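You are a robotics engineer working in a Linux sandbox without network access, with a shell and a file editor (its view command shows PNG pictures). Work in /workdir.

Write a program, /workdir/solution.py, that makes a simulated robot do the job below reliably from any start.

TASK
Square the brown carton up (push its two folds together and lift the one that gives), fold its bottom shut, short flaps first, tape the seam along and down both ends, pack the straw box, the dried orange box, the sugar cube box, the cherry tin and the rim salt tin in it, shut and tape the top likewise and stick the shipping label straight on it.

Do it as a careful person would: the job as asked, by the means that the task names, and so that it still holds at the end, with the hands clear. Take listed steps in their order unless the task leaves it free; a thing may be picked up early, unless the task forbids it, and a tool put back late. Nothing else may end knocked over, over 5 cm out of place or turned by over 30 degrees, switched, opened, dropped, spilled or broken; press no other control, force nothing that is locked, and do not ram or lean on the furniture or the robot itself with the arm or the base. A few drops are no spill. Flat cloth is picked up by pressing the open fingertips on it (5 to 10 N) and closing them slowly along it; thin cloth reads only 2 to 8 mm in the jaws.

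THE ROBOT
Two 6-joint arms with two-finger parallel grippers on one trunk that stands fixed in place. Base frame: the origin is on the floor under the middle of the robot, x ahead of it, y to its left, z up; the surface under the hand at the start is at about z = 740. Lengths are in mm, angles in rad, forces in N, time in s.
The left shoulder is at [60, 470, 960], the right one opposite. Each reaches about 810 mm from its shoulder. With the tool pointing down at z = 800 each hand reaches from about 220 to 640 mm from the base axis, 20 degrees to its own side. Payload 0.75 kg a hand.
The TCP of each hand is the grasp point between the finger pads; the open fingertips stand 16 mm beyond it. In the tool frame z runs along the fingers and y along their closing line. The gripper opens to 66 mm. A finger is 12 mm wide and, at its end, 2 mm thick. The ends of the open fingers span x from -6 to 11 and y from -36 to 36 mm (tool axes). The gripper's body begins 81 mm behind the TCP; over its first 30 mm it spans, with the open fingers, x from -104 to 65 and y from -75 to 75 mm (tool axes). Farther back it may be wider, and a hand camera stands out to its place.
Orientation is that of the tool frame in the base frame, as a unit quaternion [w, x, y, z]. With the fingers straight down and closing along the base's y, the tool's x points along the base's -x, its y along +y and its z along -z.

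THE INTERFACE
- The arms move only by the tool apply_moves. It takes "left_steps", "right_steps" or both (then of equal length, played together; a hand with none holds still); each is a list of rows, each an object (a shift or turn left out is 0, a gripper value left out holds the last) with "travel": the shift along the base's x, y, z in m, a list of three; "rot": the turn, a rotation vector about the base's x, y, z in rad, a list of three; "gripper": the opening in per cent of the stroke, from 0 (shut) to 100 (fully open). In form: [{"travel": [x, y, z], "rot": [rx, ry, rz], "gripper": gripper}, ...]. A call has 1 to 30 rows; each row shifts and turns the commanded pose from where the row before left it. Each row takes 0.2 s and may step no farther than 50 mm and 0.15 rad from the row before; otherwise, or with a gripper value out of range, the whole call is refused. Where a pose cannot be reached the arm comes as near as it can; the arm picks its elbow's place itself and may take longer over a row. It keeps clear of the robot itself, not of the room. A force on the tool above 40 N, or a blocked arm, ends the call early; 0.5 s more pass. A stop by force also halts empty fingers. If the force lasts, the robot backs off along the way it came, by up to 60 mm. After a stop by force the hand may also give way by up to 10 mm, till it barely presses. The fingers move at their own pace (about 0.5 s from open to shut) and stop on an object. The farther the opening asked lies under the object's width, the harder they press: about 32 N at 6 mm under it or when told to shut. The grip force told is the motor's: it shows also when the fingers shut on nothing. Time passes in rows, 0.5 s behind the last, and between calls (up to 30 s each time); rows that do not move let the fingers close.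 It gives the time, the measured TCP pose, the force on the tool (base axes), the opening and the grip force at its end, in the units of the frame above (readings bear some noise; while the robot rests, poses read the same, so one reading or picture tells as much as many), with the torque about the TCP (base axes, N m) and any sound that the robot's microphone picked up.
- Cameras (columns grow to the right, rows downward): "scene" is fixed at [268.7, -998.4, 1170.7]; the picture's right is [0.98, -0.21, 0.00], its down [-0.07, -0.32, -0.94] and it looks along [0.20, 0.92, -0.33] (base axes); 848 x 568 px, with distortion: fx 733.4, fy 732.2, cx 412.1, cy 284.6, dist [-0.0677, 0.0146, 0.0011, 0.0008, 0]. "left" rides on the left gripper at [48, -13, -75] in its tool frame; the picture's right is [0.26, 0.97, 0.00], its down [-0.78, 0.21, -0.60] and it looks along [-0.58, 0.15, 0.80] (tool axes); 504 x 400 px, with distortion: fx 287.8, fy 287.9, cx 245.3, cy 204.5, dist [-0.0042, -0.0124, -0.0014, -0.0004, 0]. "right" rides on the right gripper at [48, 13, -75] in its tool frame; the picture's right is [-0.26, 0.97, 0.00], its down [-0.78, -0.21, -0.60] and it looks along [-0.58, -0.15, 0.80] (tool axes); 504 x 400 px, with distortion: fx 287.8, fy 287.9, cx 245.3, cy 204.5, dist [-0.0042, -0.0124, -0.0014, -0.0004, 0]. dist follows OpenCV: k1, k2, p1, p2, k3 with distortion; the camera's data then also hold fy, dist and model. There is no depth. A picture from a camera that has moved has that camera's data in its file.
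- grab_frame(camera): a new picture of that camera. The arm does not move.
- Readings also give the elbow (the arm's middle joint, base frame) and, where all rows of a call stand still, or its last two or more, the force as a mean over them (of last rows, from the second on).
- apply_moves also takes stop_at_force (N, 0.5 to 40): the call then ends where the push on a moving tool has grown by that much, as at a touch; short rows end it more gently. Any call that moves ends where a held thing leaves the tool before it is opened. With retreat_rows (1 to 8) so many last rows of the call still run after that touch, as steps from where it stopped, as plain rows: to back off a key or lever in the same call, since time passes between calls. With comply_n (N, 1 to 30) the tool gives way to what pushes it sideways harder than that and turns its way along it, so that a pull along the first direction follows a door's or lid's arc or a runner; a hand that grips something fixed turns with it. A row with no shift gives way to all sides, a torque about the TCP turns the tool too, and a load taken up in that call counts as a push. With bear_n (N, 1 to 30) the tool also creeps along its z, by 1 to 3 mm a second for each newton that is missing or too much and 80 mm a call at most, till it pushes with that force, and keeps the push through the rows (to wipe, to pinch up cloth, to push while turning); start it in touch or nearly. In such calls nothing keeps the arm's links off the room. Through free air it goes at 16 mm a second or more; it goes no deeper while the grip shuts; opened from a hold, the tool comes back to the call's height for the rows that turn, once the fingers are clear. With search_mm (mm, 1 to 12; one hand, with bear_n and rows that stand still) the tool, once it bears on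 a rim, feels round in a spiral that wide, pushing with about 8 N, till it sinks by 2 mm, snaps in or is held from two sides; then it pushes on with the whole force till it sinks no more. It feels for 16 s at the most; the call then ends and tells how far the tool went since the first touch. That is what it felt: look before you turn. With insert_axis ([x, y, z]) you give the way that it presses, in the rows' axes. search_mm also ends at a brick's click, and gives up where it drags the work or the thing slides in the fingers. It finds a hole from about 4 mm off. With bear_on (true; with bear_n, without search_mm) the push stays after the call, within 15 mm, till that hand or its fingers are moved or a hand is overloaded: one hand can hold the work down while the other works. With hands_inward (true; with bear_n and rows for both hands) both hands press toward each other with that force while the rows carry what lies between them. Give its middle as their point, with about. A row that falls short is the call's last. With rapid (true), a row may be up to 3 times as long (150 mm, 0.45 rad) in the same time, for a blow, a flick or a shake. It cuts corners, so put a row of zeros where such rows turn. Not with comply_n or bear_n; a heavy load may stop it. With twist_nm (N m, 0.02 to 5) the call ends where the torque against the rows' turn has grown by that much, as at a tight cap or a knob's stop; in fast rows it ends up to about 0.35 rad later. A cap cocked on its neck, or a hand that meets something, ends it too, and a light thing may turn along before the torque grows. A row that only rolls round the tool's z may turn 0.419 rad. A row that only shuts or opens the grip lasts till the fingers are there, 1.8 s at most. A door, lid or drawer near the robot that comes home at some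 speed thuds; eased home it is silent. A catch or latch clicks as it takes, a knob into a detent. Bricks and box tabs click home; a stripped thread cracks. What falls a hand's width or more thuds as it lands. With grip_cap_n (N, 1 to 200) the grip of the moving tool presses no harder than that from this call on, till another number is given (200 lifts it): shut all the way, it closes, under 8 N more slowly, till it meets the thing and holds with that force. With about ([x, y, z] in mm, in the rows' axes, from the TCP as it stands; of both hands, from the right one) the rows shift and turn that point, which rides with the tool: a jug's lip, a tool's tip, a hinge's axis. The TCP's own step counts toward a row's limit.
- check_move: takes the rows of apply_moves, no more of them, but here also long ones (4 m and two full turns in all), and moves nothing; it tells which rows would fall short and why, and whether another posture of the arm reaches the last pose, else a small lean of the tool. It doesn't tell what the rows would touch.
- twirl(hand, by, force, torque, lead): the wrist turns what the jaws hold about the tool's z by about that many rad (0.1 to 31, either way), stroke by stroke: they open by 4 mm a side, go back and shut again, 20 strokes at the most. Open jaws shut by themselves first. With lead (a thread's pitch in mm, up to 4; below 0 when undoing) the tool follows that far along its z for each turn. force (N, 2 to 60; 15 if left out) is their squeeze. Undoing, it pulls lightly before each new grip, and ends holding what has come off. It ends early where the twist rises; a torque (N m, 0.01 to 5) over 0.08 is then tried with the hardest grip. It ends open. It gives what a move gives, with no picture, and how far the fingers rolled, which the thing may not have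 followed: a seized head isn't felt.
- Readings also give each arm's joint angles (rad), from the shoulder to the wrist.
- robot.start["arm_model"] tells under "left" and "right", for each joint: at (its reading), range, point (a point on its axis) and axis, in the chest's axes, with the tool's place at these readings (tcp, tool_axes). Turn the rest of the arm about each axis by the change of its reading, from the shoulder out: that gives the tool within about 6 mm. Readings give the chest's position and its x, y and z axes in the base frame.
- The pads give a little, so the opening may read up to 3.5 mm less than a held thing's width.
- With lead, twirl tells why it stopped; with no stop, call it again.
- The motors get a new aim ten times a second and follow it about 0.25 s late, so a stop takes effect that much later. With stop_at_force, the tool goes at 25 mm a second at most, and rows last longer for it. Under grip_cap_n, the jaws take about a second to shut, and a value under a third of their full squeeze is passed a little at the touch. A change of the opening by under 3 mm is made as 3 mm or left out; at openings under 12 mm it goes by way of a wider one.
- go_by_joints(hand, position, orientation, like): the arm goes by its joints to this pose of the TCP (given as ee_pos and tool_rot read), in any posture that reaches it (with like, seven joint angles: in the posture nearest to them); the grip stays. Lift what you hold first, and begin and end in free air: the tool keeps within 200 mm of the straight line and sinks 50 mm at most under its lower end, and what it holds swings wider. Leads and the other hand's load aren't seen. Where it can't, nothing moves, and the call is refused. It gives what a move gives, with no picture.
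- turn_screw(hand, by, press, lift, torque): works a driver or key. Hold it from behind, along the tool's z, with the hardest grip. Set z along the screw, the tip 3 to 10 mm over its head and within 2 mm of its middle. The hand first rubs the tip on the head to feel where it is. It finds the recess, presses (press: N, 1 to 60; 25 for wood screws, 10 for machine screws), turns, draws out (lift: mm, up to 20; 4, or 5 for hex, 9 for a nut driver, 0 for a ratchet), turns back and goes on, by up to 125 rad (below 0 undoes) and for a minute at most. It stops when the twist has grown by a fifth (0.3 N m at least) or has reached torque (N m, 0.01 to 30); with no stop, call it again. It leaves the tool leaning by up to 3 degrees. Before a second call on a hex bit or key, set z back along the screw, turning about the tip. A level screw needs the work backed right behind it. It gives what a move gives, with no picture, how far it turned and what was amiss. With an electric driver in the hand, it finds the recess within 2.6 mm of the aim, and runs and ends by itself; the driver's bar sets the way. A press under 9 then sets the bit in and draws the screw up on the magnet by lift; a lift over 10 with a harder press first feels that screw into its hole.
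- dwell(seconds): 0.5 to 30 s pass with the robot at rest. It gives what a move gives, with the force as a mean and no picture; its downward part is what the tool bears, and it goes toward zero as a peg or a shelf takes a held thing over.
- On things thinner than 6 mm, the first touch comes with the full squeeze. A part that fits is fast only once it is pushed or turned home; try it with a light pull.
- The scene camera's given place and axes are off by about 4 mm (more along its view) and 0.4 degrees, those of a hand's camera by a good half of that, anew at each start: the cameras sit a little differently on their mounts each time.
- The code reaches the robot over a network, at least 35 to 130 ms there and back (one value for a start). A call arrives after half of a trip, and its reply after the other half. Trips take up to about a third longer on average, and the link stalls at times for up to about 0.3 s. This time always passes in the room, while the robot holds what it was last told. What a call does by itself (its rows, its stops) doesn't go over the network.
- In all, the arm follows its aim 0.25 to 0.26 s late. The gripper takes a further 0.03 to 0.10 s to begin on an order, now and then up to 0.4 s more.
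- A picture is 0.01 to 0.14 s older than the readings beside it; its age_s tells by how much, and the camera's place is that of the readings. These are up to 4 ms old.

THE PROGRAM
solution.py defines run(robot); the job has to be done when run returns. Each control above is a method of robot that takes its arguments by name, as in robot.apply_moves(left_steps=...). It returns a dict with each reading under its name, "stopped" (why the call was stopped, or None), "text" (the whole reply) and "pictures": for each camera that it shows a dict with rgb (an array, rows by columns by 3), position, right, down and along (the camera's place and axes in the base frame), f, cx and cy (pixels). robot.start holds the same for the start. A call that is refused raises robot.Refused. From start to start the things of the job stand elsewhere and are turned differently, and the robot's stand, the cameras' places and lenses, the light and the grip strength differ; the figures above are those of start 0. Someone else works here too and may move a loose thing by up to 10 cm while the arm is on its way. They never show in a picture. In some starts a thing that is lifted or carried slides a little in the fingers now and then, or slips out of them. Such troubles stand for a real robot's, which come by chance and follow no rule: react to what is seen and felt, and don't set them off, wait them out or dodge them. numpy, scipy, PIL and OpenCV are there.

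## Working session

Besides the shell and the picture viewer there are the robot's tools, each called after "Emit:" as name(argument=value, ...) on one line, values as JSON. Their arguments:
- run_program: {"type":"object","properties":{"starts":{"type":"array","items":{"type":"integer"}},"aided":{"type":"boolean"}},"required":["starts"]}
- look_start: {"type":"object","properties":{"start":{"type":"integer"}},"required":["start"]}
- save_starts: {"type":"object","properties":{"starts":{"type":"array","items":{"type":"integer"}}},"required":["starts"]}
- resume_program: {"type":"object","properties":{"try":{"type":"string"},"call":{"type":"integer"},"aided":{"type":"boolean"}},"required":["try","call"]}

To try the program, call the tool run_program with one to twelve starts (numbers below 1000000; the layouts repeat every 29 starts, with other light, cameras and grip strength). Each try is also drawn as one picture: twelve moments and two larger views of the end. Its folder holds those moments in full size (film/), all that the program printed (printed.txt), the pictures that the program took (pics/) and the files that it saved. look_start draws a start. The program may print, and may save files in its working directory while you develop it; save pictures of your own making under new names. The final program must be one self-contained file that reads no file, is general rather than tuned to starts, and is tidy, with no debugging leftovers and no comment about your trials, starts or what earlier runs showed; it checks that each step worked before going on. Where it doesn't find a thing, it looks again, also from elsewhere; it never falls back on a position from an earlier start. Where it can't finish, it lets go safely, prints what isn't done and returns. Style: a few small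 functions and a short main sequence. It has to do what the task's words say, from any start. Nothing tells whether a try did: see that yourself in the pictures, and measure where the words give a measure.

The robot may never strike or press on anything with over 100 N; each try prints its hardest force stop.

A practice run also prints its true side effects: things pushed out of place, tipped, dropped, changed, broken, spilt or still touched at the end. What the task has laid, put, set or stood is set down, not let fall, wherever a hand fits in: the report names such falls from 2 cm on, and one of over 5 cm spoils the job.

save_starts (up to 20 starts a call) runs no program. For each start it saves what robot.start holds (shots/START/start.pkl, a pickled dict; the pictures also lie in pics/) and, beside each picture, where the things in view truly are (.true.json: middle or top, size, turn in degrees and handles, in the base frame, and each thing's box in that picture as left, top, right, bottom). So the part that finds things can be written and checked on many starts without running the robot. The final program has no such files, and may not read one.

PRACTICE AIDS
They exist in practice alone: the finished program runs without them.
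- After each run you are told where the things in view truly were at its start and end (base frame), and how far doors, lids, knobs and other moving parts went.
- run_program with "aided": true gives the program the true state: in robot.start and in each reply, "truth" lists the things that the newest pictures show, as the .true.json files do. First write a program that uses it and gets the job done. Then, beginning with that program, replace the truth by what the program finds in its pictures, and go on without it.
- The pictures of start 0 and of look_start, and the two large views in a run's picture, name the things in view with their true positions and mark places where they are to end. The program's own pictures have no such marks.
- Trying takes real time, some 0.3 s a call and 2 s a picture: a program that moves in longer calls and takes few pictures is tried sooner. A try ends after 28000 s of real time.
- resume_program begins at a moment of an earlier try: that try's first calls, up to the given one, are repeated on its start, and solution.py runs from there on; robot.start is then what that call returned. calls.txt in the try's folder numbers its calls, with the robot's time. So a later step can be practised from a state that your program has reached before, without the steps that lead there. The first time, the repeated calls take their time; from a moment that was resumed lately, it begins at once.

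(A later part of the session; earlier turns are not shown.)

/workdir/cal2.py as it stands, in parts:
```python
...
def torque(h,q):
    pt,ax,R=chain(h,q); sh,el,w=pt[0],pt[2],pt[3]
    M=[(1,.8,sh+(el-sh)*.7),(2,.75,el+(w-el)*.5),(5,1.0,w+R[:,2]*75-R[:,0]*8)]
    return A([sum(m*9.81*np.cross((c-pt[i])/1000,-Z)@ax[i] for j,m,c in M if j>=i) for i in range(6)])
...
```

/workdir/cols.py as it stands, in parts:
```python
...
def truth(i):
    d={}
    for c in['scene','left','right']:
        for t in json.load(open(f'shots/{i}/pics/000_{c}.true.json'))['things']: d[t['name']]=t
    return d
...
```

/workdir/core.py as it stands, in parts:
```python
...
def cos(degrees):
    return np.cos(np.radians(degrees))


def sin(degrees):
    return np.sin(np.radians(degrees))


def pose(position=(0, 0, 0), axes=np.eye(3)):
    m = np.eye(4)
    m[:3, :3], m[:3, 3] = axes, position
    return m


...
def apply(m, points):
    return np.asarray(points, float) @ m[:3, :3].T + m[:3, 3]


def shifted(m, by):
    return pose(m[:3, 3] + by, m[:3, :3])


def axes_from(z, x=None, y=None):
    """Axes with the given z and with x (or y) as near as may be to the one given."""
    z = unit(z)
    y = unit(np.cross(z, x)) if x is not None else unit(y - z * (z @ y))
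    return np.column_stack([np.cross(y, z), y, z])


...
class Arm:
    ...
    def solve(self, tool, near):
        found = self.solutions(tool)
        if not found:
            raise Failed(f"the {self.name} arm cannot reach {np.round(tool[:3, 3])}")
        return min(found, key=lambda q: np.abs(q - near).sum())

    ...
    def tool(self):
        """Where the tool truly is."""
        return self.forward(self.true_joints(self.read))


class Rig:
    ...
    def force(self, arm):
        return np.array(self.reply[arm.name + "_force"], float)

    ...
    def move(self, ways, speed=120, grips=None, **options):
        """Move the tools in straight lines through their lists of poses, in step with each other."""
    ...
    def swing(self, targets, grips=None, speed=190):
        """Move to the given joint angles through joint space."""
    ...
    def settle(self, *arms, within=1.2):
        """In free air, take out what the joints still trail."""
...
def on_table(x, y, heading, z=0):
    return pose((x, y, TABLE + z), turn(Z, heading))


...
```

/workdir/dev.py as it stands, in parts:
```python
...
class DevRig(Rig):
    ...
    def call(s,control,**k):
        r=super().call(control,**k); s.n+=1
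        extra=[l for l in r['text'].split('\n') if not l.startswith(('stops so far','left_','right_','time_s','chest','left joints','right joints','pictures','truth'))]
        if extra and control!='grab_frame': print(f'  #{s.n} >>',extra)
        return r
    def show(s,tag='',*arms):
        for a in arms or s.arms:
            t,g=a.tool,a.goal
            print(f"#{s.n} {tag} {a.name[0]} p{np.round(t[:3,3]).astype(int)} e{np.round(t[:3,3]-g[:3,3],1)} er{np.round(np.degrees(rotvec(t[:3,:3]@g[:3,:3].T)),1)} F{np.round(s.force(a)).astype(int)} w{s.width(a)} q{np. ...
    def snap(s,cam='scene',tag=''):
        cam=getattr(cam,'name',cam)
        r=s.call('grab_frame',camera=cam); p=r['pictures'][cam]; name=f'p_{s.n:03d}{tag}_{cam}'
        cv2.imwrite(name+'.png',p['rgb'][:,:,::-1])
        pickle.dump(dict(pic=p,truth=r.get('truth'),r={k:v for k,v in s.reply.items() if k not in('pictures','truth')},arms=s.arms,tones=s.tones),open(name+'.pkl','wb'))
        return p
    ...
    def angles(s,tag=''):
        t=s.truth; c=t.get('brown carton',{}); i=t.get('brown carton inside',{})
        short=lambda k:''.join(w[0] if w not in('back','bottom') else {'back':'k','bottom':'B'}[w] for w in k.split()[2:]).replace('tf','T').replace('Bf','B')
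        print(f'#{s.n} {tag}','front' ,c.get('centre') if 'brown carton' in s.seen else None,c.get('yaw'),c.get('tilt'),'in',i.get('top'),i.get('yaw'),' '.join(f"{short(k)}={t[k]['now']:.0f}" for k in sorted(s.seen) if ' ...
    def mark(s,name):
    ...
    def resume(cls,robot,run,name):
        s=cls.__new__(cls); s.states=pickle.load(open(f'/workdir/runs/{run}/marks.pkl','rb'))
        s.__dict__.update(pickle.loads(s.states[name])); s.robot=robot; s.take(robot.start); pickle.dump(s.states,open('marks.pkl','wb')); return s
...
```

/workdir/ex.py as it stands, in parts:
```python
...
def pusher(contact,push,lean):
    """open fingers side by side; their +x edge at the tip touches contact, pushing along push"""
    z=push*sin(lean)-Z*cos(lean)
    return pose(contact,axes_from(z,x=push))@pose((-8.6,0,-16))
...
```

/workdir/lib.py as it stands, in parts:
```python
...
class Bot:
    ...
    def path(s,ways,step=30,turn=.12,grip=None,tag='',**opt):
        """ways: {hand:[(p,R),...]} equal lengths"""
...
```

```bash
cd /workdir; python3 - <<'E'
s=open('dev.py').read()
s=s.replace('''' '.join(f"{short(k)}={t[k]['now']:.0f}" for k in sorted(s.seen) if 'now' in t[k] and 'carton' in k))''','''' '.join(f"{short(k)}={t[k]['now']:.{1 if 'wall' in k else 0}f}" for k in sorted(s.seen) if 'now' in t[k] and 'carton' in k and abs(t[k]['now'])>.9 and 'back wall' not in k))''')
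open('dev.py','w').write(s)
E
cat > solution.py <<'E'
import sys; sys.path.insert(0,'/workdir')
from ex import *
def run(robot):
    g=DevRig.resume(robot,'012_start0','survey')
    F=on_table(*g.mem['place']); L,R=g.arms; e=F[:3,1]; c=F[:3,3]
    lp=lambda d,lean=11:pusher(c+e*(205-d)+Z*(0.5+10*sin(lean)),-e,lean)
    rp=lambda d,h=0,lean=11:pusher(c-e*(205-d)+Z*(h+1.5+10*sin(lean)),e,lean)
    g.swing({L:L.solve(shifted(lp(-10),Z*120),L.q),R:R.solve(shifted(rp(-14),Z*120),R.q)})
    g.move({L:[shifted(lp(-10),Z*15)],R:[shifted(rp(-14),Z*15)]}); g.settle(L,R)
    g.move({L:[lp(-10)],R:[rp(-14)]},speed=50); g.show('down'); g.snap()
    def st(tag):
        t=g.truth; print(tag,'span',round(float((L.tool[:3,3]-R.tool[:3,3])@e),1),'z',L.tool[2,3].round(),R.tool[2,3].round(),'F',g.force(L).round(),g.force(R).round(),t['brown carton left wall']['now'],t['brown carton inside']['top'])
    for d in(0,3,6,9,12,15):
        g.move({L:[lp(d)],R:[rp(d)]},speed=25); st(f'd{d}')
    for h in(3,6,10,15,20,30,45):
        g.move({R:[rp(15,h)]},speed=25); st(f'h{h}')
    g.snap()
E
```

```text
(no output)
```

Emit:
resume_program(try="012_start0", call=44, aided=true)

```text
start 0: the program ran to its end; ended at 114 s after 21 calls; force stops 0; side effects: kit carton right is still touched; kit carton left is still touched; picture: runs/014_start0/film.png
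truly, at the start (base frame, mm): brown carton middle [475.0, 35.0, 742.0], turned -90.0 degrees; straw box middle [310.0, 156.0, 753.0], turned -89.0 degrees; brown carton inside top [430.0, 35.0, 828.0], turned -90.0 degrees; dried orange box middle [402.0, 339.0, 757.0], turned -90.0 degrees; sugar cube box middle [507.0, 465.0, 755.0], turned -127.0 degrees; cherry tin middle [587.0, 300.0, 760.0], turned 159.0 degrees; rim salt tin middle [646.0, 207.0, 754.0], turned -94.0 degrees; shipping label middle [565.0, -505.0, 815.0], turned -90.0 degrees; brown carton left bottom flap middle [385.0, 70.0, 749.0], turned to 0.0 degrees (shut 90.0, open 0.0); brown carton left wall middle [475.0, 70.0, 749.0], turned to 2.0 degrees (shut 90.0, open 0.0); brown carton front bottom flap middle [381.0, 35.0, 742.0], turned to 0.0 degrees (shut 90.0, open 0.0); brown carton back bottom flap middle [381.0, -135.0, 752.0], turned to 0.0 degrees (shut 90.0, open 0.0); brown carton right bottom flap middle [385.0, -170.0, 745.0], turned to -0.0 degrees (shut 90.0, open 0.0); brown carton left top flap middle [565.0, 70.0, 749.0], turned to 0.0 degrees (shut 90.0, open 0.0); brown carton back wall middle [475.0, -135.0, 752.0], turned to 178.0 degrees (shut 90.0, open 0.0); brown carton front top flap middle [569.0, 35.0, 742.0], turned to 0.0 degrees (shut 90.0, open 0.0)
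truly, at the end (base frame, mm): straw box middle [310.0, 156.0, 753.0], turned -89.0 degrees; brown carton inside top [435.0, 42.0, 844.0], turned -90.0 degrees; dried orange box middle [402.0, 339.0, 757.0], turned -90.0 degrees; sugar cube box middle [507.0, 465.0, 755.0], turned -127.0 degrees; cherry tin middle [587.0, 300.0, 760.0], turned 159.0 degrees; rim salt tin middle [646.0, 207.0, 754.0], turned -94.0 degrees; shipping label middle [565.0, -505.0, 815.0], turned -90.0 degrees; brown carton left wall middle [479.0, 69.0, 761.0], turned to 2.0 degrees (shut 90.0, open 0.0); brown carton right wall middle [478.0, -171.0, 780.0], turned to 2.0 degrees (shut 90.0, open 0.0); red tape gun middle [514.0, -372.0, 769.0], turned 0.0 degrees; brown carton left top flap middle [569.0, 68.0, 761.0], turned to 0.0 degrees (shut 90.0, open 0.0); brown carton right top flap middle [568.0, -171.0, 780.0], turned to -0.0 degrees (shut 90.0, open 0.0); brown carton left bottom flap middle [389.0, 69.0, 761.0], turned to 0.0 degrees (shut 90.0, open 0.0); brown carton back wall middle [478.0, -135.0, 784.0], turned to 178.0 degrees (shut 90.0, open 0.0); brown carton right bottom flap middle [388.0, -170.0, 780.0], turned to -0.0 degrees (shut 90.0, open 0.0); brown carton front top flap middle [573.0, 32.0, 757.0], turned to -0.0 degrees (shut 90.0, open 0.0)
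truly, parts that move: brown carton left bottom flap turns from 90 (shut) to 0 (open) degrees: 0 at the start, 0 to 0 on the way, 0 at the end; brown carton left wall turns from 90 (shut) to 0 (open) degrees: 2 at the start, 2 to 2 on the way, 2 at the end; brown carton front bottom flap turns from 90 (shut) to 0 (open) degrees: 0 at the start, 0 to 0 on the way, 0 at the end; brown carton back bottom flap turns from 90 (shut) to 0 (open) degrees: 0 at the start, 0 to 0 on the way, 0 at the end; brown carton right bottom flap turns from 90 (shut) to 0 (open) degrees: -0 at the start, -0 to -0 on the way, -0 at the end; brown carton left top flap turns from 90 (shut) to 0 (open) degrees: 0 at the start, 0 to 0 on the way, 0 at the end; brown carton back wall turns from 90 (shut) to 0 (open) degrees: 178 at the start, 178 to 178 on the way, 178 at the end; brown carton front top flap turns from 90 (shut) to 0 (open) degrees: 0 at the start, 0 to 0 on the way, -0 at the end
#50 down l p[481 174 759] e[ 1.1 -0.8  2.3] er[ 0.  -0.1 -0.1] F[-7  6  6] w65.9 q[0.5 0.8 1.4 0.2 0.9 2. ]
#50 down r p[ 479 -284  760] e[ 0.4 -1.5  2.6] er[-0.1 -0.1  0.1] F[-5  2  8] w65.9 q[0.3 0.6 1.7 0.3 0.8 1.7]
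d0 span 437.1 z 759.0 757.0 F [-10.   8.   3.] [-11.  -4.   2.] 2.0 [430.0, 35.0, 828.0]
d3 span 432.4 z 758.0 756.0 F [-10.   9.   4.] [-10.  -4.   3.] 2.0 [431.0, 34.0, 829.0]
d6 span 431.6 z 758.0 756.0 F [-9. 10.  4.] [-10.  -7.   2.] 2.0 [432.0, 32.0, 830.0]
d9 span 431.5 z 759.0 756.0 F [-9. 12.  5.] [-10. -10.   3.] 2.0 [432.0, 32.0, 830.0]
d12 span 431.5 z 759.0 756.0 F [-10.  14.   6.] [-11. -13.   4.] 2.0 [433.0, 32.0, 830.0]
d15 span 432.0 z 758.0 755.0 F [-13.  17.   8.] [-12. -15.   4.] 2.0 [434.0, 32.0, 831.0]
h3 span 431.7 z 758.0 755.0 F [-12.  19.   8.] [ -3. -11.  -4.] 2.0 [434.0, 32.0, 831.0]
h6 span 431.1 z 758.0 758.0 F [-10.  15.  10.] [  3. -10.  -5.] 2.0 [434.0, 33.0, 832.0]
h10 span 431.5 z 758.0 762.0 F [-9. 16.  9.] [  1. -11.  -7.] 2.0 [434.0, 33.0, 833.0]
h15 span 430.9 z 758.0 768.0 F [-8. 17. 10.] [ -1. -10.  -6.] 2.0 [434.0, 34.0, 835.0]
h20 span 431.1 z 758.0 772.0 F [-8. 16. 10.] [-2. -9. -6.] 2.0 [434.0, 35.0, 836.0]
h30 span 430.2 z 759.0 784.0 F [-8. 16. 11.] [ -1. -10.  -7.] 2.0 [434.0, 38.0, 839.0]
h45 span 429.5 z 759.0 800.0 F [-8. 16. 11.] [ -0. -10.  -5.] 2.0 [435.0, 42.0, 844.0]
```

```bash
cd /workdir; cat > solution.py <<'E'
import sys; sys.path.insert(0,'/workdir')
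from ex import *
def run(robot):
    g=DevRig.resume(robot,'012_start0','survey')
    F=on_table(*g.mem['place']); L,R=g.arms; e=F[:3,1]; c=F[:3,3]
    lp=lambda d,lean=11:pusher(c+e*(205-d)+Z*(-1+10*sin(lean)),-e,lean)
    rp=lambda d,h=0,lean=11:pusher(c-e*(205-d)+Z*(h+0.5+10*sin(lean)),e,lean)
    g.swing({L:L.solve(shifted(lp(-10),Z*120),L.q),R:R.solve(shifted(rp(-6),Z*120),R.q)})
    g.move({L:[shifted(lp(-10),Z*15)],R:[shifted(rp(-6),Z*15)]}); g.settle(L,R)
    g.move({L:[lp(-10)],R:[rp(-6)]},speed=50); g.show('down'); g.snap()
    def st(tag):
        t=g.truth; print(tag,'span',round(float((L.tool[:3,3]-R.tool[:3,3])@e),1),'z',L.tool[2,3].round(),R.tool[2,3].round(),'F',g.force(L).round(),g.force(R).round(),t['brown carton left wall']['now'],t['brown carton inside']['top'])
    for d in(5,10,15,18,21,24,27,30,33):
        g.move({L:[lp(d)],R:[rp(d)]},speed=25); st(f'd{d}')
        if g.truth['brown carton left wall']['now']>4: break
    for h in(5,10,15,20,30,45):
        g.move({R:[rp(d,h)]},speed=25); st(f'h{h}')
    g.snap()
E
```

```text
(no output)
```

Emit:
resume_program(try="012_start0", call=44, aided=true)

```text
start 0: the program ran to its end; ended at 116 s after 23 calls; force stops 0; side effects: kit carton is still touched; kit carton right is still touched; kit carton back is still touched; kit carton left is still touched; picture: runs/015_start0/film.png
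truly, at the start (base frame, mm): brown carton middle [475.0, 35.0, 742.0], turned -90.0 degrees; straw box middle [310.0, 156.0, 753.0], turned -89.0 degrees; brown carton inside top [430.0, 35.0, 828.0], turned -90.0 degrees; dried orange box middle [402.0, 339.0, 757.0], turned -90.0 degrees; sugar cube box middle [507.0, 465.0, 755.0], turned -127.0 degrees; cherry tin middle [587.0, 300.0, 760.0], turned 159.0 degrees; rim salt tin middle [646.0, 207.0, 754.0], turned -94.0 degrees; shipping label middle [565.0, -505.0, 815.0], turned -90.0 degrees; brown carton left bottom flap middle [385.0, 70.0, 749.0], turned to 0.0 degrees (shut 90.0, open 0.0); brown carton left wall middle [475.0, 70.0, 749.0], turned to 2.0 degrees (shut 90.0, open 0.0); brown carton front bottom flap middle [381.0, 35.0, 742.0], turned to 0.0 degrees (shut 90.0, open 0.0); brown carton back bottom flap middle [381.0, -135.0, 752.0], turned to 0.0 degrees (shut 90.0, open 0.0); brown carton right bottom flap middle [385.0, -170.0, 745.0], turned to -0.0 degrees (shut 90.0, open 0.0); brown carton left top flap middle [565.0, 70.0, 749.0], turned to 0.0 degrees (shut 90.0, open 0.0); brown carton back wall middle [475.0, -135.0, 752.0], turned to 178.0 degrees (shut 90.0, open 0.0); brown carton front top flap middle [569.0, 35.0, 742.0], turned to 0.0 degrees (shut 90.0, open 0.0)
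truly, at the end (base frame, mm): straw box middle [310.0, 156.0, 753.0], turned -89.0 degrees; brown carton inside top [441.0, 42.0, 842.0], turned -90.0 degrees; dried orange box middle [402.0, 339.0, 757.0], turned -90.0 degrees; sugar cube box middle [507.0, 465.0, 755.0], turned -127.0 degrees; cherry tin middle [587.0, 300.0, 760.0], turned 159.0 degrees; rim salt tin middle [646.0, 207.0, 754.0], turned -94.0 degrees; shipping label middle [565.0, -505.0, 815.0], turned -90.0 degrees; brown carton left wall middle [485.0, 69.0, 759.0], turned to 2.0 degrees (shut 90.0, open 0.0); brown carton right wall middle [484.0, -170.0, 776.0], turned to 2.0 degrees (shut 90.0, open 0.0); red tape gun middle [514.0, -363.0, 769.0], turned 4.0 degrees; brown carton left top flap middle [575.0, 69.0, 758.0], turned to 0.0 degrees (shut 90.0, open 0.0); brown carton back wall middle [484.0, -135.0, 779.0], turned to 178.0 degrees (shut 90.0, open 0.0); brown carton right bottom flap middle [394.0, -170.0, 776.0], turned to -0.0 degrees (shut 90.0, open 0.0); brown carton right top flap middle [574.0, -171.0, 775.0], turned to -0.0 degrees (shut 90.0, open 0.0); brown carton left bottom flap middle [395.0, 70.0, 759.0], turned to 0.0 degrees (shut 90.0, open 0.0); brown carton front top flap middle [578.0, 33.0, 755.0], turned to 0.0 degrees (shut 90.0, open 0.0)
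truly, parts that move: brown carton left bottom flap turns from 90 (shut) to 0 (open) degrees: 0 at the start, 0 to 0 on the way, 0 at the end; brown carton left wall turns from 90 (shut) to 0 (open) degrees: 2 at the start, 2 to 2 on the way, 2 at the end; brown carton front bottom flap turns from 90 (shut) to 0 (open) degrees: 0 at the start, 0 to 0 on the way, 0 at the end; brown carton back bottom flap turns from 90 (shut) to 0 (open) degrees: 0 at the start, 0 to 0 on the way, 0 at the end; brown carton right bottom flap turns from 90 (shut) to 0 (open) degrees: -0 at the start, -0 to -0 on the way, -0 at the end; brown carton left top flap turns from 90 (shut) to 0 (open) degrees: 0 at the start, 0 to 0 on the way, 0 at the end; brown carton back wall turns from 90 (shut) to 0 (open) degrees: 178 at the start, 178 to 178 on the way, 178 at the end; brown carton front top flap turns from 90 (shut) to 0 (open) degrees: 0 at the start, 0 to 0 on the way, 0 at the end
#50 down l p[479 176 759] e[-0.4  0.9  4. ] er[-0.2  0.4  0.6] F[-3  2 11] w65.1 q[0.5 0.8 1.4 0.2 0.9 2. ]
#50 down r p[ 481 -272  762] e[2.8 2.7 5.1] er[ 0.3 -0.3  0.5] F[-9 -2  7] w65.9 q[0.3 0.6 1.7 0.3 0.8 1.7]
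d5 span 432.5 z 758.0 756.0 F [-8. 11.  7.] [-7. -7.  3.] 2.0 [431.0, 35.0, 829.0]
d10 span 431.2 z 759.0 755.0 F [-9. 14.  8.] [-13. -11.   6.] 2.0 [432.0, 34.0, 829.0]
d15 span 431.5 z 759.0 756.0 F [-9. 19.  9.] [-13. -16.   7.] 2.0 [433.0, 33.0, 829.0]
d18 span 431.2 z 758.0 755.0 F [-10.  20.  10.] [-13. -19.   8.] 2.0 [435.0, 33.0, 829.0]
d21 span 431.1 z 759.0 756.0 F [-10.  22.  11.] [-13. -21.   7.] 2.0 [435.0, 33.0, 829.0]
d24 span 431.1 z 759.0 756.0 F [-11.  26.  12.] [-16. -23.  10.] 2.0 [436.0, 33.0, 829.0]
d27 span 431.0 z 759.0 755.0 F [-11.  27.  12.] [-17. -26.  11.] 2.0 [437.0, 33.0, 829.0]
d30 span 430.7 z 758.0 756.0 F [-10.  28.  12.] [-16. -28.  10.] 2.0 [439.0, 33.0, 829.0]
d33 span 431.0 z 758.0 756.0 F [-12.  32.  14.] [-17. -30.  11.] 2.0 [440.0, 33.0, 830.0]
h5 span 431.2 z 758.0 756.0 F [-12.  30.  14.] [  2. -22.  -6.] 2.0 [440.0, 33.0, 830.0]
h10 span 431.2 z 758.0 759.0 F [-11.  32.  14.] [  3. -23.  -7.] 2.0 [440.0, 34.0, 832.0]
h15 span 431.0 z 758.0 764.0 F [-11.  31.  14.] [  2. -22.  -6.] 2.0 [440.0, 35.0, 833.0]
h20 span 431.1 z 758.0 769.0 F [-10.  30.  15.] [ -0. -22.  -7.] 2.0 [440.0, 36.0, 834.0]
h30 span 430.3 z 758.0 779.0 F [-9. 30. 15.] [ -2. -21.  -7.] 2.0 [440.0, 38.0, 837.0]
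h45 span 429.4 z 758.0 795.0 F [-9. 28. 14.] [ -2. -23.  -4.] 2.0 [440.0, 41.0, 842.0]
```

```bash
cd /workdir; cat > solution.py <<'E'
import sys; sys.path.insert(0,'/workdir')
from ex import *
def run(robot):
    g=DevRig.resume(robot,'012_start0','survey')
    F=on_table(*g.mem['place']); L,R=g.arms; e=F[:3,1]; c=F[:3,3]
    lf=c+e*205; 
    def lp(th,back=0): 
        lean=np.interp(th,[40,90,130],[12,20,55]); return pusher(lf+e*back+Z*(1.5+10*sin(lean)),-e,lean)
    def rp(th,back=0):
        lean=np.interp(th,[2,30,90,130],[14,25,25,25]); below=np.interp(th,[2,40],[5,22])
        fold=lf-e*(240+170*cos(th)+3.6*sin(th))+Z*(3.6+170*sin(th))
        ramp_=lean-11
        return pusher(fold-Z*below+e*(below*np.tan(np.radians(ramp_))*(th<90)+np.interp(th,[2,40],[6,0])-back),e,lean)
    g.swing({L:L.solve(shifted(lp(2,8),Z*120),L.q),R:R.solve(shifted(rp(2,14),Z*120),R.q)})
    g.move({L:[shifted(lp(2,8),Z*15)],R:[shifted(rp(2,14),Z*15)]}); g.settle(L,R)
    g.move({L:[lp(2,8)],R:[rp(2,14)]},speed=50); g.show('down')
    g.move({L:[lp(2)],R:[rp(2)]},speed=25); 
    def st(tag):
        t=g.truth; print(tag,'span',round(float((L.tool[:3,3]-R.tool[:3,3])@e),1),'z',L.tool[2,3].round(),R.tool[2,3].round(),'F',g.force(L).round(),g.force(R).round(),t['brown carton left wall']['now'],t['brown carton inside']['top'])
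    for th in[10,20,25]+list(range(27,52,2)):
        g.move({L:[lp(th)],R:[rp(th)]},speed=60); st(f'th{th}')
        if th in (25,31,37): g.snap(L)
        if th in (25,31,37): g.snap()
E
```

```text
(no output)
```

Emit:
resume_program(try="012_start0", call=44, aided=true)

```text
start 0: the program ran to its end; ended at 116 s after 27 calls; force stops 0; side effects: kit carton is still touched; kit carton right is still touched; kit carton left is still touched; picture: runs/016_start0/film.png
truly, at the start (base frame, mm): brown carton middle [475.0, 35.0, 742.0], turned -90.0 degrees; straw box middle [310.0, 156.0, 753.0], turned -89.0 degrees; brown carton inside top [430.0, 35.0, 828.0], turned -90.0 degrees; dried orange box middle [402.0, 339.0, 757.0], turned -90.0 degrees; sugar cube box middle [507.0, 465.0, 755.0], turned -127.0 degrees; cherry tin middle [587.0, 300.0, 760.0], turned 159.0 degrees; rim salt tin middle [646.0, 207.0, 754.0], turned -94.0 degrees; shipping label middle [565.0, -505.0, 815.0], turned -90.0 degrees; brown carton left bottom flap middle [385.0, 70.0, 749.0], turned to 0.0 degrees (shut 90.0, open 0.0); brown carton left wall middle [475.0, 70.0, 749.0], turned to 2.0 degrees (shut 90.0, open 0.0); brown carton front bottom flap middle [381.0, 35.0, 742.0], turned to 0.0 degrees (shut 90.0, open 0.0); brown carton back bottom flap middle [381.0, -135.0, 752.0], turned to 0.0 degrees (shut 90.0, open 0.0); brown carton right bottom flap middle [385.0, -170.0, 745.0], turned to -0.0 degrees (shut 90.0, open 0.0); brown carton left top flap middle [565.0, 70.0, 749.0], turned to 0.0 degrees (shut 90.0, open 0.0); brown carton back wall middle [475.0, -135.0, 752.0], turned to 178.0 degrees (shut 90.0, open 0.0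); brown carton front top flap middle [569.0, 35.0, 742.0], turned to 0.0 degrees (shut 90.0, open 0.0)
truly, at the end (base frame, mm): brown carton middle [483.0, 55.0, 775.0], turned -89.0 degrees; straw box middle [310.0, 156.0, 753.0], turned -89.0 degrees; brown carton inside top [438.0, 78.0, 858.0], turned -89.0 degrees; dried orange box middle [402.0, 339.0, 757.0], turned -90.0 degrees; sugar cube box middle [507.0, 465.0, 755.0], turned -127.0 degrees; rim salt tin middle [646.0, 207.0, 754.0], turned -94.0 degrees; shipping label middle [565.0, -505.0, 815.0], turned -90.0 degrees; brown carton left wall middle [483.0, 90.0, 772.0], turned to 2.0 degrees (shut 90.0, open 0.0); brown carton right wall middle [486.0, -142.0, 834.0], turned to 2.0 degrees (shut 90.0, open 0.0); brown carton left top flap middle [573.0, 91.0, 772.0], turned to 0.0 degrees (shut 90.0, open 0.0); brown carton left bottom flap middle [393.0, 89.0, 772.0], turned to 0.0 degrees (shut 90.0, open 0.0); brown carton right top flap middle [576.0, -141.0, 834.0], turned to -0.0 degrees (shut 90.0, open 0.0); brown carton right bottom flap middle [396.0, -143.0, 833.0], turned to -0.0 degrees (shut 90.0, open 0.0); brown carton back wall middle [485.0, -106.0, 831.0], turned to 178.0 degrees (shut 90.0, open 0.0); brown carton front bottom flap middle [389.0, 54.0, 774.0], turned to 0.0 degrees (shut 90.0, open 0.0); brown carton back top flap middle [579.0, -105.0, 831.0], turned to 0.0 degrees (shut 90.0, open 0.0)
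truly, parts that move: brown carton left bottom flap turns from 90 (shut) to 0 (open) degrees: 0 at the start, 0 to 0 on the way, 0 at the end; brown carton left wall turns from 90 (shut) to 0 (open) degrees: 2 at the start, 2 to 2 on the way, 2 at the end; brown carton front bottom flap turns from 90 (shut) to 0 (open) degrees: 0 at the start, 0 to 0 on the way, 0 at the end; brown carton back bottom flap turns from 90 (shut) to 0 (open) degrees: 0 at the start, 0 to 0 on the way, 0 at the end; brown carton right bottom flap turns from 90 (shut) to 0 (open) degrees: -0 at the start, -0 to -0 on the way, -0 at the end; brown carton left top flap turns from 90 (shut) to 0 (open) degrees: 0 at the start, 0 to 0 on the way, 0 at the end; brown carton back wall turns from 90 (shut) to 0 (open) degrees: 178 at the start, 178 to 178 on the way, 178 at the end; brown carton front top flap turns from 90 (shut) to 0 (open) degrees: 0 at the start, 0 to 0 on the way, 0 at the end
#48 down l p[480 172 759] e[ 0.8 -0.7  1.3] er[-0.   0.1 -0. ] F[-7  5  4] w65.9 q[0.5 0.8 1.4 0.2 0.9 2. ]
#48 down r p[ 477 -275  759] e[-1.3  2.2  1.3] er[ 0.1 -0.2  0.9] F[-5  0  6] w65.9 q[0.3 0.6 1.7 0.4 0.8 1.6]
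th10 span 432.2 z 759.0 776.0 F [-9.  8.  4.] [ 8.  2. -6.] 2.0 [432.0, 41.0, 834.0]
th20 span 432.0 z 759.0 798.0 F [-8.  9.  6.] [10. -2. -5.] 2.0 [432.0, 47.0, 841.0]
th25 span 430.9 z 758.0 809.0 F [-8. 10.  6.] [ 6. -5. -3.] 2.0 [432.0, 50.0, 843.0]
th27 span 430.1 z 758.0 811.0 F [-7. 10.  6.] [ 1. -7. -4.] 2.0 [432.0, 52.0, 844.0]
th29 span 429.7 z 758.0 815.0 F [-8. 10.  6.] [  0. -10.  -4.] 2.0 [433.0, 53.0, 846.0]
th31 span 428.0 z 758.0 822.0 F [-7.  9.  6.] [ -4. -12.  -5.] 2.0 [434.0, 55.0, 847.0]
th33 span 427.9 z 758.0 826.0 F [-7. 10.  8.] [ -3. -14.  -4.] 2.0 [434.0, 56.0, 848.0]
th35 span 426.3 z 759.0 830.0 F [-7. 10.  7.] [ -4. -16.  -3.] 2.0 [434.0, 57.0, 849.0]
th37 span 425.3 z 759.0 835.0 F [-2.  9.  8.] [ -4. -18.  -3.] 2.0 [435.0, 59.0, 850.0]
th39 span 425.0 z 758.0 838.0 F [3. 6. 9.] [ -2. -19.  -3.] 2.0 [435.0, 60.0, 851.0]
th41 span 423.5 z 758.0 842.0 F [2. 6. 8.] [ -4. -22.  -2.] 2.0 [435.0, 62.0, 852.0]
th43 span 423.2 z 758.0 848.0 F [ 6.  4. 10.] [ -3. -22.  -2.] 2.0 [436.0, 64.0, 854.0]
th45 span 422.4 z 759.0 853.0 F [8. 3. 9.] [ -4. -22.  -0.] 2.0 [436.0, 67.0, 855.0]
th47 span 421.9 z 758.0 857.0 F [5. 4. 6.] [ -5. -22.  -0.] 2.0 [436.0, 71.0, 856.0]
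th49 span 419.5 z 758.0 861.0 F [10.  6. -5.] [ -4. -19.  -2.] 2.0 [437.0, 75.0, 857.0]
th51 span 419.3 z 758.0 867.0 F [10.  6.  4.] [ -3. -26.   0.] 2.0 [438.0, 78.0, 858.0]
```

```bash
cd /workdir
cat > solution.py <<'E'
import sys; sys.path.insert(0,'/workdir')
from ex import *
def run(robot):
    g=DevRig.resume(robot,'012_start0','survey')
    F=on_table(*g.mem['place']); L,R=g.arms; e=F[:3,1]; c=F[:3,3]
    lp=lambda d,lean=20:pusher(c+e*(205-d)+Z*(-3+10*sin(lean)),-e,lean)
    rp=lambda d,h=0,lean=4:pusher(c-e*(206-d)+Z*(h+1.5+10*sin(lean)),e,lean)
    g.swing({L:L.solve(shifted(lp(-10),Z*120),L.q),R:R.solve(shifted(rp(-6),Z*120),R.q)})
    g.move({L:[shifted(lp(-10),Z*15)],R:[shifted(rp(-6),Z*15)]}); g.settle(L,R)
    g.move({L:[lp(-10)],R:[rp(-6)]},speed=50); g.show('down'); g.snap()
    def st(tag):
        t=g.truth; print(tag,'span',round(float((L.tool[:3,3]-R.tool[:3,3])@e),1),'z',L.tool[2,3].round(),R.tool[2,3].round(),'F',g.force(L).round(),g.force(R).round(),t['brown carton left wall']['now'],t['brown carton inside']['top'])
    for d in(2,5,8,11,15,18,21,24,27):
        g.move({L:[lp(d)],R:[rp(d)]},speed=25); st(f'd{d}')
        if g.truth['brown carton left wall']['now']>4: break
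    for h in(5,10,15,20,30,45):
        g.move({R:[rp(d,h)]},speed=25); st(f'h{h}')
    g.snap()
E
```

```text
(no output)
```

Emit:
resume_program(try="012_start0", call=44, aided=true)

```text
start 0: the program ran to its end; ended at 116 s after 23 calls; force stops 1, the hardest at 40 N; side effects: kit carton is still touched; kit carton right is still touched; kit carton back is still touched; kit carton left is still touched; picture: runs/017_start0/film.png
truly, at the start (base frame, mm): brown carton middle [475.0, 35.0, 742.0], turned -90.0 degrees; straw box middle [310.0, 156.0, 753.0], turned -89.0 degrees; brown carton inside top [430.0, 35.0, 828.0], turned -90.0 degrees; dried orange box middle [402.0, 339.0, 757.0], turned -90.0 degrees; sugar cube box middle [507.0, 465.0, 755.0], turned -127.0 degrees; cherry tin middle [587.0, 300.0, 760.0], turned 159.0 degrees; rim salt tin middle [646.0, 207.0, 754.0], turned -94.0 degrees; shipping label middle [565.0, -505.0, 815.0], turned -90.0 degrees; brown carton left bottom flap middle [385.0, 70.0, 749.0], turned to 0.0 degrees (shut 90.0, open 0.0); brown carton left wall middle [475.0, 70.0, 749.0], turned to 2.0 degrees (shut 90.0, open 0.0); brown carton front bottom flap middle [381.0, 35.0, 742.0], turned to 0.0 degrees (shut 90.0, open 0.0); brown carton back bottom flap middle [381.0, -135.0, 752.0], turned to 0.0 degrees (shut 90.0, open 0.0); brown carton right bottom flap middle [385.0, -170.0, 745.0], turned to -0.0 degrees (shut 90.0, open 0.0); brown carton left top flap middle [565.0, 70.0, 749.0], turned to 0.0 degrees (shut 90.0, open 0.0); brown carton back wall middle [475.0, -135.0, 752.0], turned to 178.0 degrees (shut 90.0, open 0.0); brown carton front top flap middle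 [569.0, 35.0, 742.0], turned to 0.0 degrees (shut 90.0, open 0.0)
truly, at the end (base frame, mm): straw box middle [310.0, 156.0, 753.0], turned -89.0 degrees; brown carton inside top [444.0, 32.0, 829.0], turned -91.0 degrees; dried orange box middle [402.0, 339.0, 757.0], turned -90.0 degrees; sugar cube box middle [507.0, 465.0, 755.0], turned -127.0 degrees; cherry tin middle [587.0, 300.0, 760.0], turned 159.0 degrees; rim salt tin middle [646.0, 207.0, 754.0], turned -94.0 degrees; shipping label middle [565.0, -505.0, 815.0], turned -90.0 degrees; brown carton right wall middle [488.0, -169.0, 774.0], turned to 21.2 degrees (shut 90.0, open 0.0); red tape gun middle [514.0, -363.0, 769.0], turned 5.0 degrees; brown carton left top flap middle [580.0, 72.0, 779.0], turned to 0.0 degrees (shut 90.0, open 0.0); brown carton back wall middle [488.0, -127.0, 808.0], turned to 158.8 degrees (shut 90.0, open 0.0); brown carton left bottom flap middle [400.0, 73.0, 776.0], turned to -0.3 degrees (shut 90.0, open 0.0); brown carton right top flap middle [578.0, -170.0, 775.0], turned to -0.0 degrees (shut 90.0, open 0.0); brown carton right bottom flap middle [398.0, -168.0, 772.0], turned to 0.5 degrees (shut 90.0, open 0.0); brown carton back top flap middle [581.0, -128.0, 810.0], turned to 0.0 degrees (shut 90.0, open 0.0); brown carton back bottom flap middle [394.0, -126.0, 806.0], turned to 0.0 degrees (shut 90.0, open 0.0)
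truly, parts that move: brown carton left bottom flap turns from 90 (shut) to 0 (open) degrees: 0 at the start, -0.3 to 0 on the way, -0.3 at the end; brown carton left wall turns from 90 (shut) to 0 (open) degrees: 2 at the start, 2 to 21.2 on the way, 21.2 at the end; brown carton front bottom flap turns from 90 (shut) to 0 (open) degrees: 0 at the start, 0 to 0 on the way, 0 at the end; brown carton back bottom flap turns from 90 (shut) to 0 (open) degrees: 0 at the start, 0 to 0 on the way, 0 at the end; brown carton right bottom flap turns from 90 (shut) to 0 (open) degrees: -0 at the start, -0 to 0.5 on the way, 0.5 at the end; brown carton left top flap turns from 90 (shut) to 0 (open) degrees: 0 at the start, 0 to 0 on the way, 0 at the end; brown carton back wall turns from 90 (shut) to 0 (open) degrees: 178 at the start, 158.8 to 178 on the way, 158.8 at the end; brown carton front top flap turns from 90 (shut) to 0 (open) degrees: 0 at the start, 0 to 0 on the way, 0 at the end
#50 down l p[480 176 759] e[ 0.7 -1.1  6.6] er[-0.2 -0.2 -0.6] F[-14  11  14] w65.9 q[0.5 0.8 1.5 0.5 0.8 1.7]
#50 down r p[ 478 -274  757] e[-0.7 -0.4 -0.4] er[-0.4 -0.1  0.5] F[3 2 3] w65.9 q[0.4 0.7 1.6 0.1 0.8 1.9]
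d2 span 438.8 z 758.0 757.0 F [-12.  15.  15.] [-9. -5.  2.] 2.0 [431.0, 35.0, 828.0]
d5 span 434.1 z 758.0 756.0 F [-12.  14.  12.] [-10.  -6.   3.] 2.0 [432.0, 37.0, 829.0]
d8 span 433.3 z 758.0 756.0 F [-14.  16.  13.] [-11. -10.   3.] 2.0 [433.0, 36.0, 829.0]
d11 span 433.4 z 758.0 757.0 F [-14.  19.  14.] [-12. -12.   5.] 2.0 [433.0, 36.0, 829.0]
d15 span 432.7 z 759.0 757.0 F [-17.  23.  17.] [-12. -15.   7.] 2.0 [434.0, 36.0, 829.0]
d18 span 433.2 z 758.0 756.0 F [-18.  25.  18.] [-12. -18.   7.] 2.0 [435.0, 35.0, 829.0]
d21 span 433.5 z 758.0 757.0 F [-20.  28.  19.] [-12. -21.   7.] 2.0 [436.0, 35.0, 829.0]
  #59 >> ['stopped in row 1 (left hand): the force on the tool passed its limit at 40 N (the readings are from after the stop); the commanded pose is now the measured one']
d24 span 432.8 z 759.0 756.0 F [ 8. -4.  4.] [ 6.  2. -0.] 2.0 [437.0, 35.0, 829.0]
d27 span 433.7 z 759.0 758.0 F [-14.  29.   8.] [-10. -25.   2.] 2.2 [442.0, 35.0, 829.0]
h5 span 432.2 z 759.0 766.0 F [-12.  28.   7.] [ -4. -23.  -5.] 5.0 [443.0, 35.0, 829.0]
h10 span 431.6 z 758.0 773.0 F [-10.  28.   6.] [  0. -20.  -4.] 7.4 [443.0, 34.0, 829.0]
h15 span 431.2 z 759.0 778.0 F [-10.  26.   5.] [  0. -20.  -4.] 9.1 [444.0, 34.0, 829.0]
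h20 span 429.8 z 759.0 784.0 F [-9. 27.  8.] [ -1. -20.  -3.] 11.2 [444.0, 34.0, 829.0]
h30 span 427.6 z 759.0 794.0 F [-8. 24.  6.] [ -1. -18.  -3.] 14.6 [444.0, 33.0, 829.0]
h45 span 421.7 z 760.0 812.0 F [-8. 22.  4.] [ -2. -16.  -4.] 21.0 [444.0, 32.0, 829.0]
```

```bash
cd /workdir; cat > ex.py <<'E'
from dev import *
def pusher(contact,push,lean):
    """open fingers side by side; their +x edge at the tip touches contact, pushing along push"""
    z=push*sin(lean)-Z*cos(lean)
    return pose(contact,axes_from(z,x=push))@pose((-8.6,0,-16))
def square(g,F,tops=((90,0),),D=20):
    L,R=g.arms; e=F[:3,1]; c=F[:3,3]; lf=c+e*205
    def lp(th,d):
        lean=np.interp(th,[20,90,130],[20,40,70]); return pusher(lf-e*d+Z*(-1+10*sin(lean)),-e,lean)
    def rp(th,d):
        lean=np.interp(th,[2,70,120],[4,4,25]); below=np.interp(th,[2,40,90],[7,12,20])
        fold=lf-e*(240+170*cos(th)+3.6*sin(th))+Z*(3.6+170*sin(th))
        return pusher(fold-Z*below+e*(d-1+below*min(0,cos(th))),e,lean)
    def st(tag):
        t=g.truth; print(g.n,tag,'eL',(L.tool-L.goal)[:3,3].round(),'eR',(R.tool-R.goal)[:3,3].round(),'F',g.force(L).round(),g.force(R).round(),t['brown carton left wall']['now'],t['brown carton inside']['top'])
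    g.swing({L:L.solve(shifted(lp(2,-10),Z*120),L.q),R:R.solve(shifted(rp(2,-6),Z*120),R.q)})
    g.move({L:[shifted(lp(2,-10),Z*15)],R:[shifted(rp(2,-6),Z*15)]}); g.settle(L,R)
    g.move({L:[lp(2,-10)],R:[rp(2,-6)]},speed=50); st('down'); g.snap()
    g.move({L:[lp(2,D)],R:[rp(2,D)]},speed=25); st('press')
    last=2
    def to(th,tag=''):
        nonlocal last
        ths=np.linspace(last,th,6)[1:]; last=th; d=lambda t:np.interp(t,[8,25],[D,1])
        g.move({L:[lp(t,d(t)) for t in ths],R:[rp(t,d(t)) for t in ths]},speed=60); st(f'{tag}{th}')
    for th in(5,8,15,25,50,75): to(th)
    g.snap()
    for top,wait in tops:
        to(top); g.snap()
        if wait: g.call('dwell',seconds=wait)
        for th in range(top-12,top-61,-12): to(th,'back')
E
cat > solution.py <<'E'
import sys; sys.path.insert(0,'/workdir')
from ex import *
def run(robot):
    g=DevRig.resume(robot,'012_start0','survey')
    square(g,on_table(*g.mem['place']),[(90,0),(90,25),(115,0)])
E
```

```text
(no output)
```

Emit:
resume_program(try="012_start0", call=44, aided=true)

```text
start 0: the program ran to its end; ended at 180 s after 37 calls; force stops 6, the hardest at 40 N; side effects: kit carton back is still touched; picture: runs/018_start0/film.png
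truly, at the start (base frame, mm): brown carton middle [475.0, 35.0, 742.0], turned -90.0 degrees; straw box middle [310.0, 156.0, 753.0], turned -89.0 degrees; brown carton inside top [430.0, 35.0, 828.0], turned -90.0 degrees; dried orange box middle [402.0, 339.0, 757.0], turned -90.0 degrees; sugar cube box middle [507.0, 465.0, 755.0], turned -127.0 degrees; cherry tin middle [587.0, 300.0, 760.0], turned 159.0 degrees; rim salt tin middle [646.0, 207.0, 754.0], turned -94.0 degrees; shipping label middle [565.0, -505.0, 815.0], turned -90.0 degrees; brown carton left bottom flap middle [385.0, 70.0, 749.0], turned to 0.0 degrees (shut 90.0, open 0.0); brown carton left wall middle [475.0, 70.0, 749.0], turned to 2.0 degrees (shut 90.0, open 0.0); brown carton front bottom flap middle [381.0, 35.0, 742.0], turned to 0.0 degrees (shut 90.0, open 0.0); brown carton back bottom flap middle [381.0, -135.0, 752.0], turned to 0.0 degrees (shut 90.0, open 0.0); brown carton right bottom flap middle [385.0, -170.0, 745.0], turned to -0.0 degrees (shut 90.0, open 0.0); brown carton left top flap middle [565.0, 70.0, 749.0], turned to 0.0 degrees (shut 90.0, open 0.0); brown carton back wall middle [475.0, -135.0, 752.0], turned to 178.0 degrees (shut 90.0, open 0.0); brown carton front top flap middle [569.0, 35.0, 742.0], turned to 0.0 degrees (shut 90.0, open 0.0)
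truly, at the end (base frame, mm): straw box middle [310.0, 156.0, 753.0], turned -89.0 degrees; dried orange box middle [402.0, 339.0, 757.0], turned -90.0 degrees; sugar cube box middle [507.0, 465.0, 755.0], turned -127.0 degrees; cherry tin middle [587.0, 300.0, 760.0], turned 159.0 degrees; rim salt tin middle [649.0, 211.0, 754.0], turned -96.0 degrees; shipping label middle [565.0, -505.0, 815.0], turned -90.0 degrees; brown carton left wall middle [480.0, 102.0, 816.0], turned to 57.2 degrees (shut 90.0, open 0.0); brown carton right wall middle [477.0, -141.0, 814.0], turned to 57.2 degrees (shut 90.0, open 0.0); brown carton left top flap middle [570.0, 101.0, 817.0], turned to -1.2 degrees (shut 90.0, open 0.0); brown carton left bottom flap middle [390.0, 103.0, 816.0], turned to -0.1 degrees (shut 90.0, open 0.0); brown carton back wall middle [478.0, -65.0, 888.0], turned to 122.8 degrees (shut 90.0, open 0.0); brown carton right top flap middle [567.0, -142.0, 814.0], turned to -0.0 degrees (shut 90.0, open 0.0); brown carton right bottom flap middle [387.0, -140.0, 814.0], turned to -0.0 degrees (shut 90.0, open 0.0); brown carton back top flap middle [572.0, -67.0, 888.0], turned to 0.0 degrees (shut 90.0, open 0.0); brown carton back bottom flap middle [384.0, -64.0, 888.0], turned to 0.0 degrees (shut 90.0, open 0.0); brown carton front top flap middle [573.0, 25.0, 743.0], turned to 1.1 degrees (shut 90.0, open 0.0)
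truly, parts that move: brown carton left bottom flap turns from 90 (shut) to 0 (open) degrees: 0 at the start, -0.1 to 0 on the way, -0.1 at the end; brown carton left wall turns from 90 (shut) to 0 (open) degrees: 2 at the start, 2 to 120.2 on the way, 57.2 at the end; brown carton front bottom flap turns from 90 (shut) to 0 (open) degrees: 0 at the start, 0 to 0.3 on the way, 0.3 at the end; brown carton back bottom flap turns from 90 (shut) to 0 (open) degrees: 0 at the start, 0 to 0 on the way, 0 at the end; brown carton right bottom flap turns from 90 (shut) to 0 (open) degrees: -0 at the start, -0 to -0 on the way, -0 at the end; brown carton left top flap turns from 90 (shut) to 0 (open) degrees: 0 at the start, -1.5 to 0 on the way, -1.2 at the end; brown carton back wall turns from 90 (shut) to 0 (open) degrees: 178 at the start, 59.8 to 178 on the way, 122.8 at the end; brown carton front top flap turns from 90 (shut) to 0 (open) degrees: 0 at the start, 0 to 1.8 on the way, 1.1 at the end
; the commanded pose is now the measured one']
60 90 eL [0. 0. 0.] eR [0. 0. 0.] F [-1.  1.  4.] [7. 3. 2.] 2.1 [451.0, 100.0, 872.0]
  #62 >> ['stopped in row 7 (right hand): the force on the tool passed its limit at 40 N (the readings are from after the stop); the commanded pose is now the measured one']
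62 back78 eL [0. 0. 0.] eR [0. 0. 0.] F [-3. -0.  2.] [5. 0. 1.] 2.1 [455.0, 110.0, 874.0]
63 back66 eL [18. 31.  4.] eR [ 20. -34.  25.] F [-8. 30.  4.] [ 11. -17.  11.] 2.1 [446.0, 107.0, 871.0]
64 back54 eL [17. 23.  6.] eR [ 10. -19.  18.] F [-4. 19. -9.] [11. -8.  5.] 2.1 [442.0, 93.0, 866.0]
65 back42 eL [11. 14.  6.] eR [  6. -11.  15.] F [-2. 12. -7.] [10. -2.  2.] 2.1 [438.0, 76.0, 861.0]
66 back30 eL [8. 6. 9.] eR [ 2. -6. 13.] F [-3.  7. -5.] [ 2. -3.  4.] 2.1 [435.0, 60.0, 856.0]
  #67 >> ['stopped in row 12 (right hand): the force on the tool passed its limit at 40 N (the readings are from after the stop); the commanded pose is now the measured one']
67 90 eL [0. 0. 0.] eR [0. 0. 0.] F [1. 1. 4.] [9. 2. 2.] 2.1 [452.0, 101.0, 870.0]
  #70 >> ['stopped in row 8 (right hand): the force on the tool passed its limit at 40 N (the readings are from after the stop); the commanded pose is now the measured one']
70 back78 eL [0. 0. 0.] eR [0. 0. 0.] F [-1.  1.  4.] [6. 3. 1.] 2.1 [457.0, 111.0, 874.0]
71 back66 eL [18. 32.  4.] eR [ 18. -31.  26.] F [-4. 27.  4.] [ 13. -15.  10.] 2.2 [451.0, 109.0, 871.0]
72 back54 eL [15. 22.  6.] eR [ 10. -19.  20.] F [-2. 19. -6.] [12. -8.  6.] 2.2 [445.0, 92.0, 866.0]
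73 back42 eL [12. 13.  7.] eR [  5. -11.  18.] F [-4. 12. -7.] [12. -4.  2.] 2.3 [443.0, 76.0, 862.0]
74 back30 eL [11.  6. 11.] eR [ 2. -7. 15.] F [-3.  7. -4.] [ 2. -4.  5.] 2.3 [442.0, 60.0, 857.0]
  #75 >> ['stopped in row 25 (left hand): the force on the tool passed its limit at 40 N (the readings are from after the stop); the commanded pose is now the measured one']
75 115 eL [0. 0. 0.] eR [0. 0. 0.] F [ 1. -1.  3.] [6. 4. 0.] 120.2 [433.0, 10.0, 829.0]
77 back103 eL [ 5. -2. 11.] eR [ 2.  1. 20.] F [-0.  1. -6.] [13. 11. -0.] 105.6 [434.0, 21.0, 828.0]
78 back91 eL [ 4. -2. 10.] eR [ 2.  0. 21.] F [ 0.  1. -6.] [6. 4. 0.] 94.8 [434.0, 21.0, 828.0]
79 back79 eL [ 4. -2. 11.] eR [ 1.  2. 22.] F [ 0.  0. -5.] [11.  8.  2.] 83.5 [434.0, 21.0, 829.0]
80 back67 eL [ 5. -2. 11.] eR [ 1.  1. 23.] F [ 1.  1. -5.] [11.  8.  2.] 71.5 [435.0, 21.0, 829.0]
81 back55 eL [ 6. -2. 11.] eR [ 2.  1. 20.] F [-1.  0. -6.] [11.  7.  2.] 57.3 [435.0, 27.0, 829.0]
```

```bash
cd /workdir
cat > solution.py <<'E'
import sys; sys.path.insert(0,'/workdir')
from ex import *
def run(robot):
    g=DevRig.resume(robot,'012_start0','survey')
    F=on_table(*g.mem['place']); L,R=g.arms; e=F[:3,1]; c=F[:3,3]
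    lp=lambda d,h,lean:pusher(c+e*(205-d)+Z*h,-e,lean)
    rp=lambda d,h,lean:pusher(c-e*(206-d)+Z*h,e,lean)
    low=lambda a:apply(a.tool,FINGERTIPS.reshape(-1,3))[:,2].min()-TABLE
    lead=lambda a:apply(a.tool,[[8.6,34,16],[8.6,-34,16]])[:,2]-TABLE
    g.swing({L:L.solve(shifted(lp(-10,0,20),Z*120),L.q),R:R.solve(shifted(rp(-6,0,20),Z*120),R.q)})
    g.move({L:[lp(-8,20,20)],R:[rp(-8,20,20)]}); g.settle(L,R)
    g.move({L:[lp(-8,-4,20)],R:[rp(-8,-4,20)]},speed=40); zl,zr=low(L),low(R); print('table',zl,zr,lead(L),lead(R))
    for ll,hl,lr,hr in[(20,3.4,20,9.5),(20,3.4,20,7.5),(20,3.4,20,11.5),(20,5,20,9.5),(14,2.4,20,9.5),(28,4.6,28,9.5),(14,2.4,4,4),(20,5,4,4)]:
        g.move({L:[lp(-6,hl+zl+8,ll)],R:[rp(-6,hr+zr+8,lr)]},speed=60)
        g.move({L:[lp(-5,hl+zl,ll)],R:[rp(-5,hr+zr,lr)]},speed=30); g.settle(L,R,within=.6)
        g.move({L:[lp(6,hl+zl,ll)],R:[rp(6,hr+zr,lr)]},speed=25)
        out=[(ll,hl,lr,hr),(lead(L)-zl).round(1),(lead(R)-zr).round(1)]
        for d in(8,11,14,17,20,23):
            g.move({L:[lp(d,hl+zl,ll)],R:[rp(d,hr+zr+d*.8,lr)]},speed=25); th=g.truth['brown carton left wall']['now']
            out.append((d,th))
            if th>3: break
        g.move({L:[lp(5,hl+zl,ll)],R:[rp(5,hr+zr,lr)]},speed=40)
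        g.move({L:[lp(-6,hl+zl,ll)],R:[rp(-6,hr+zr,lr)]},speed=40)
        print(*out,'rest',g.truth['brown carton left wall']['now'],g.truth['brown carton inside']['top'])
E
```

```text
(no output)
```

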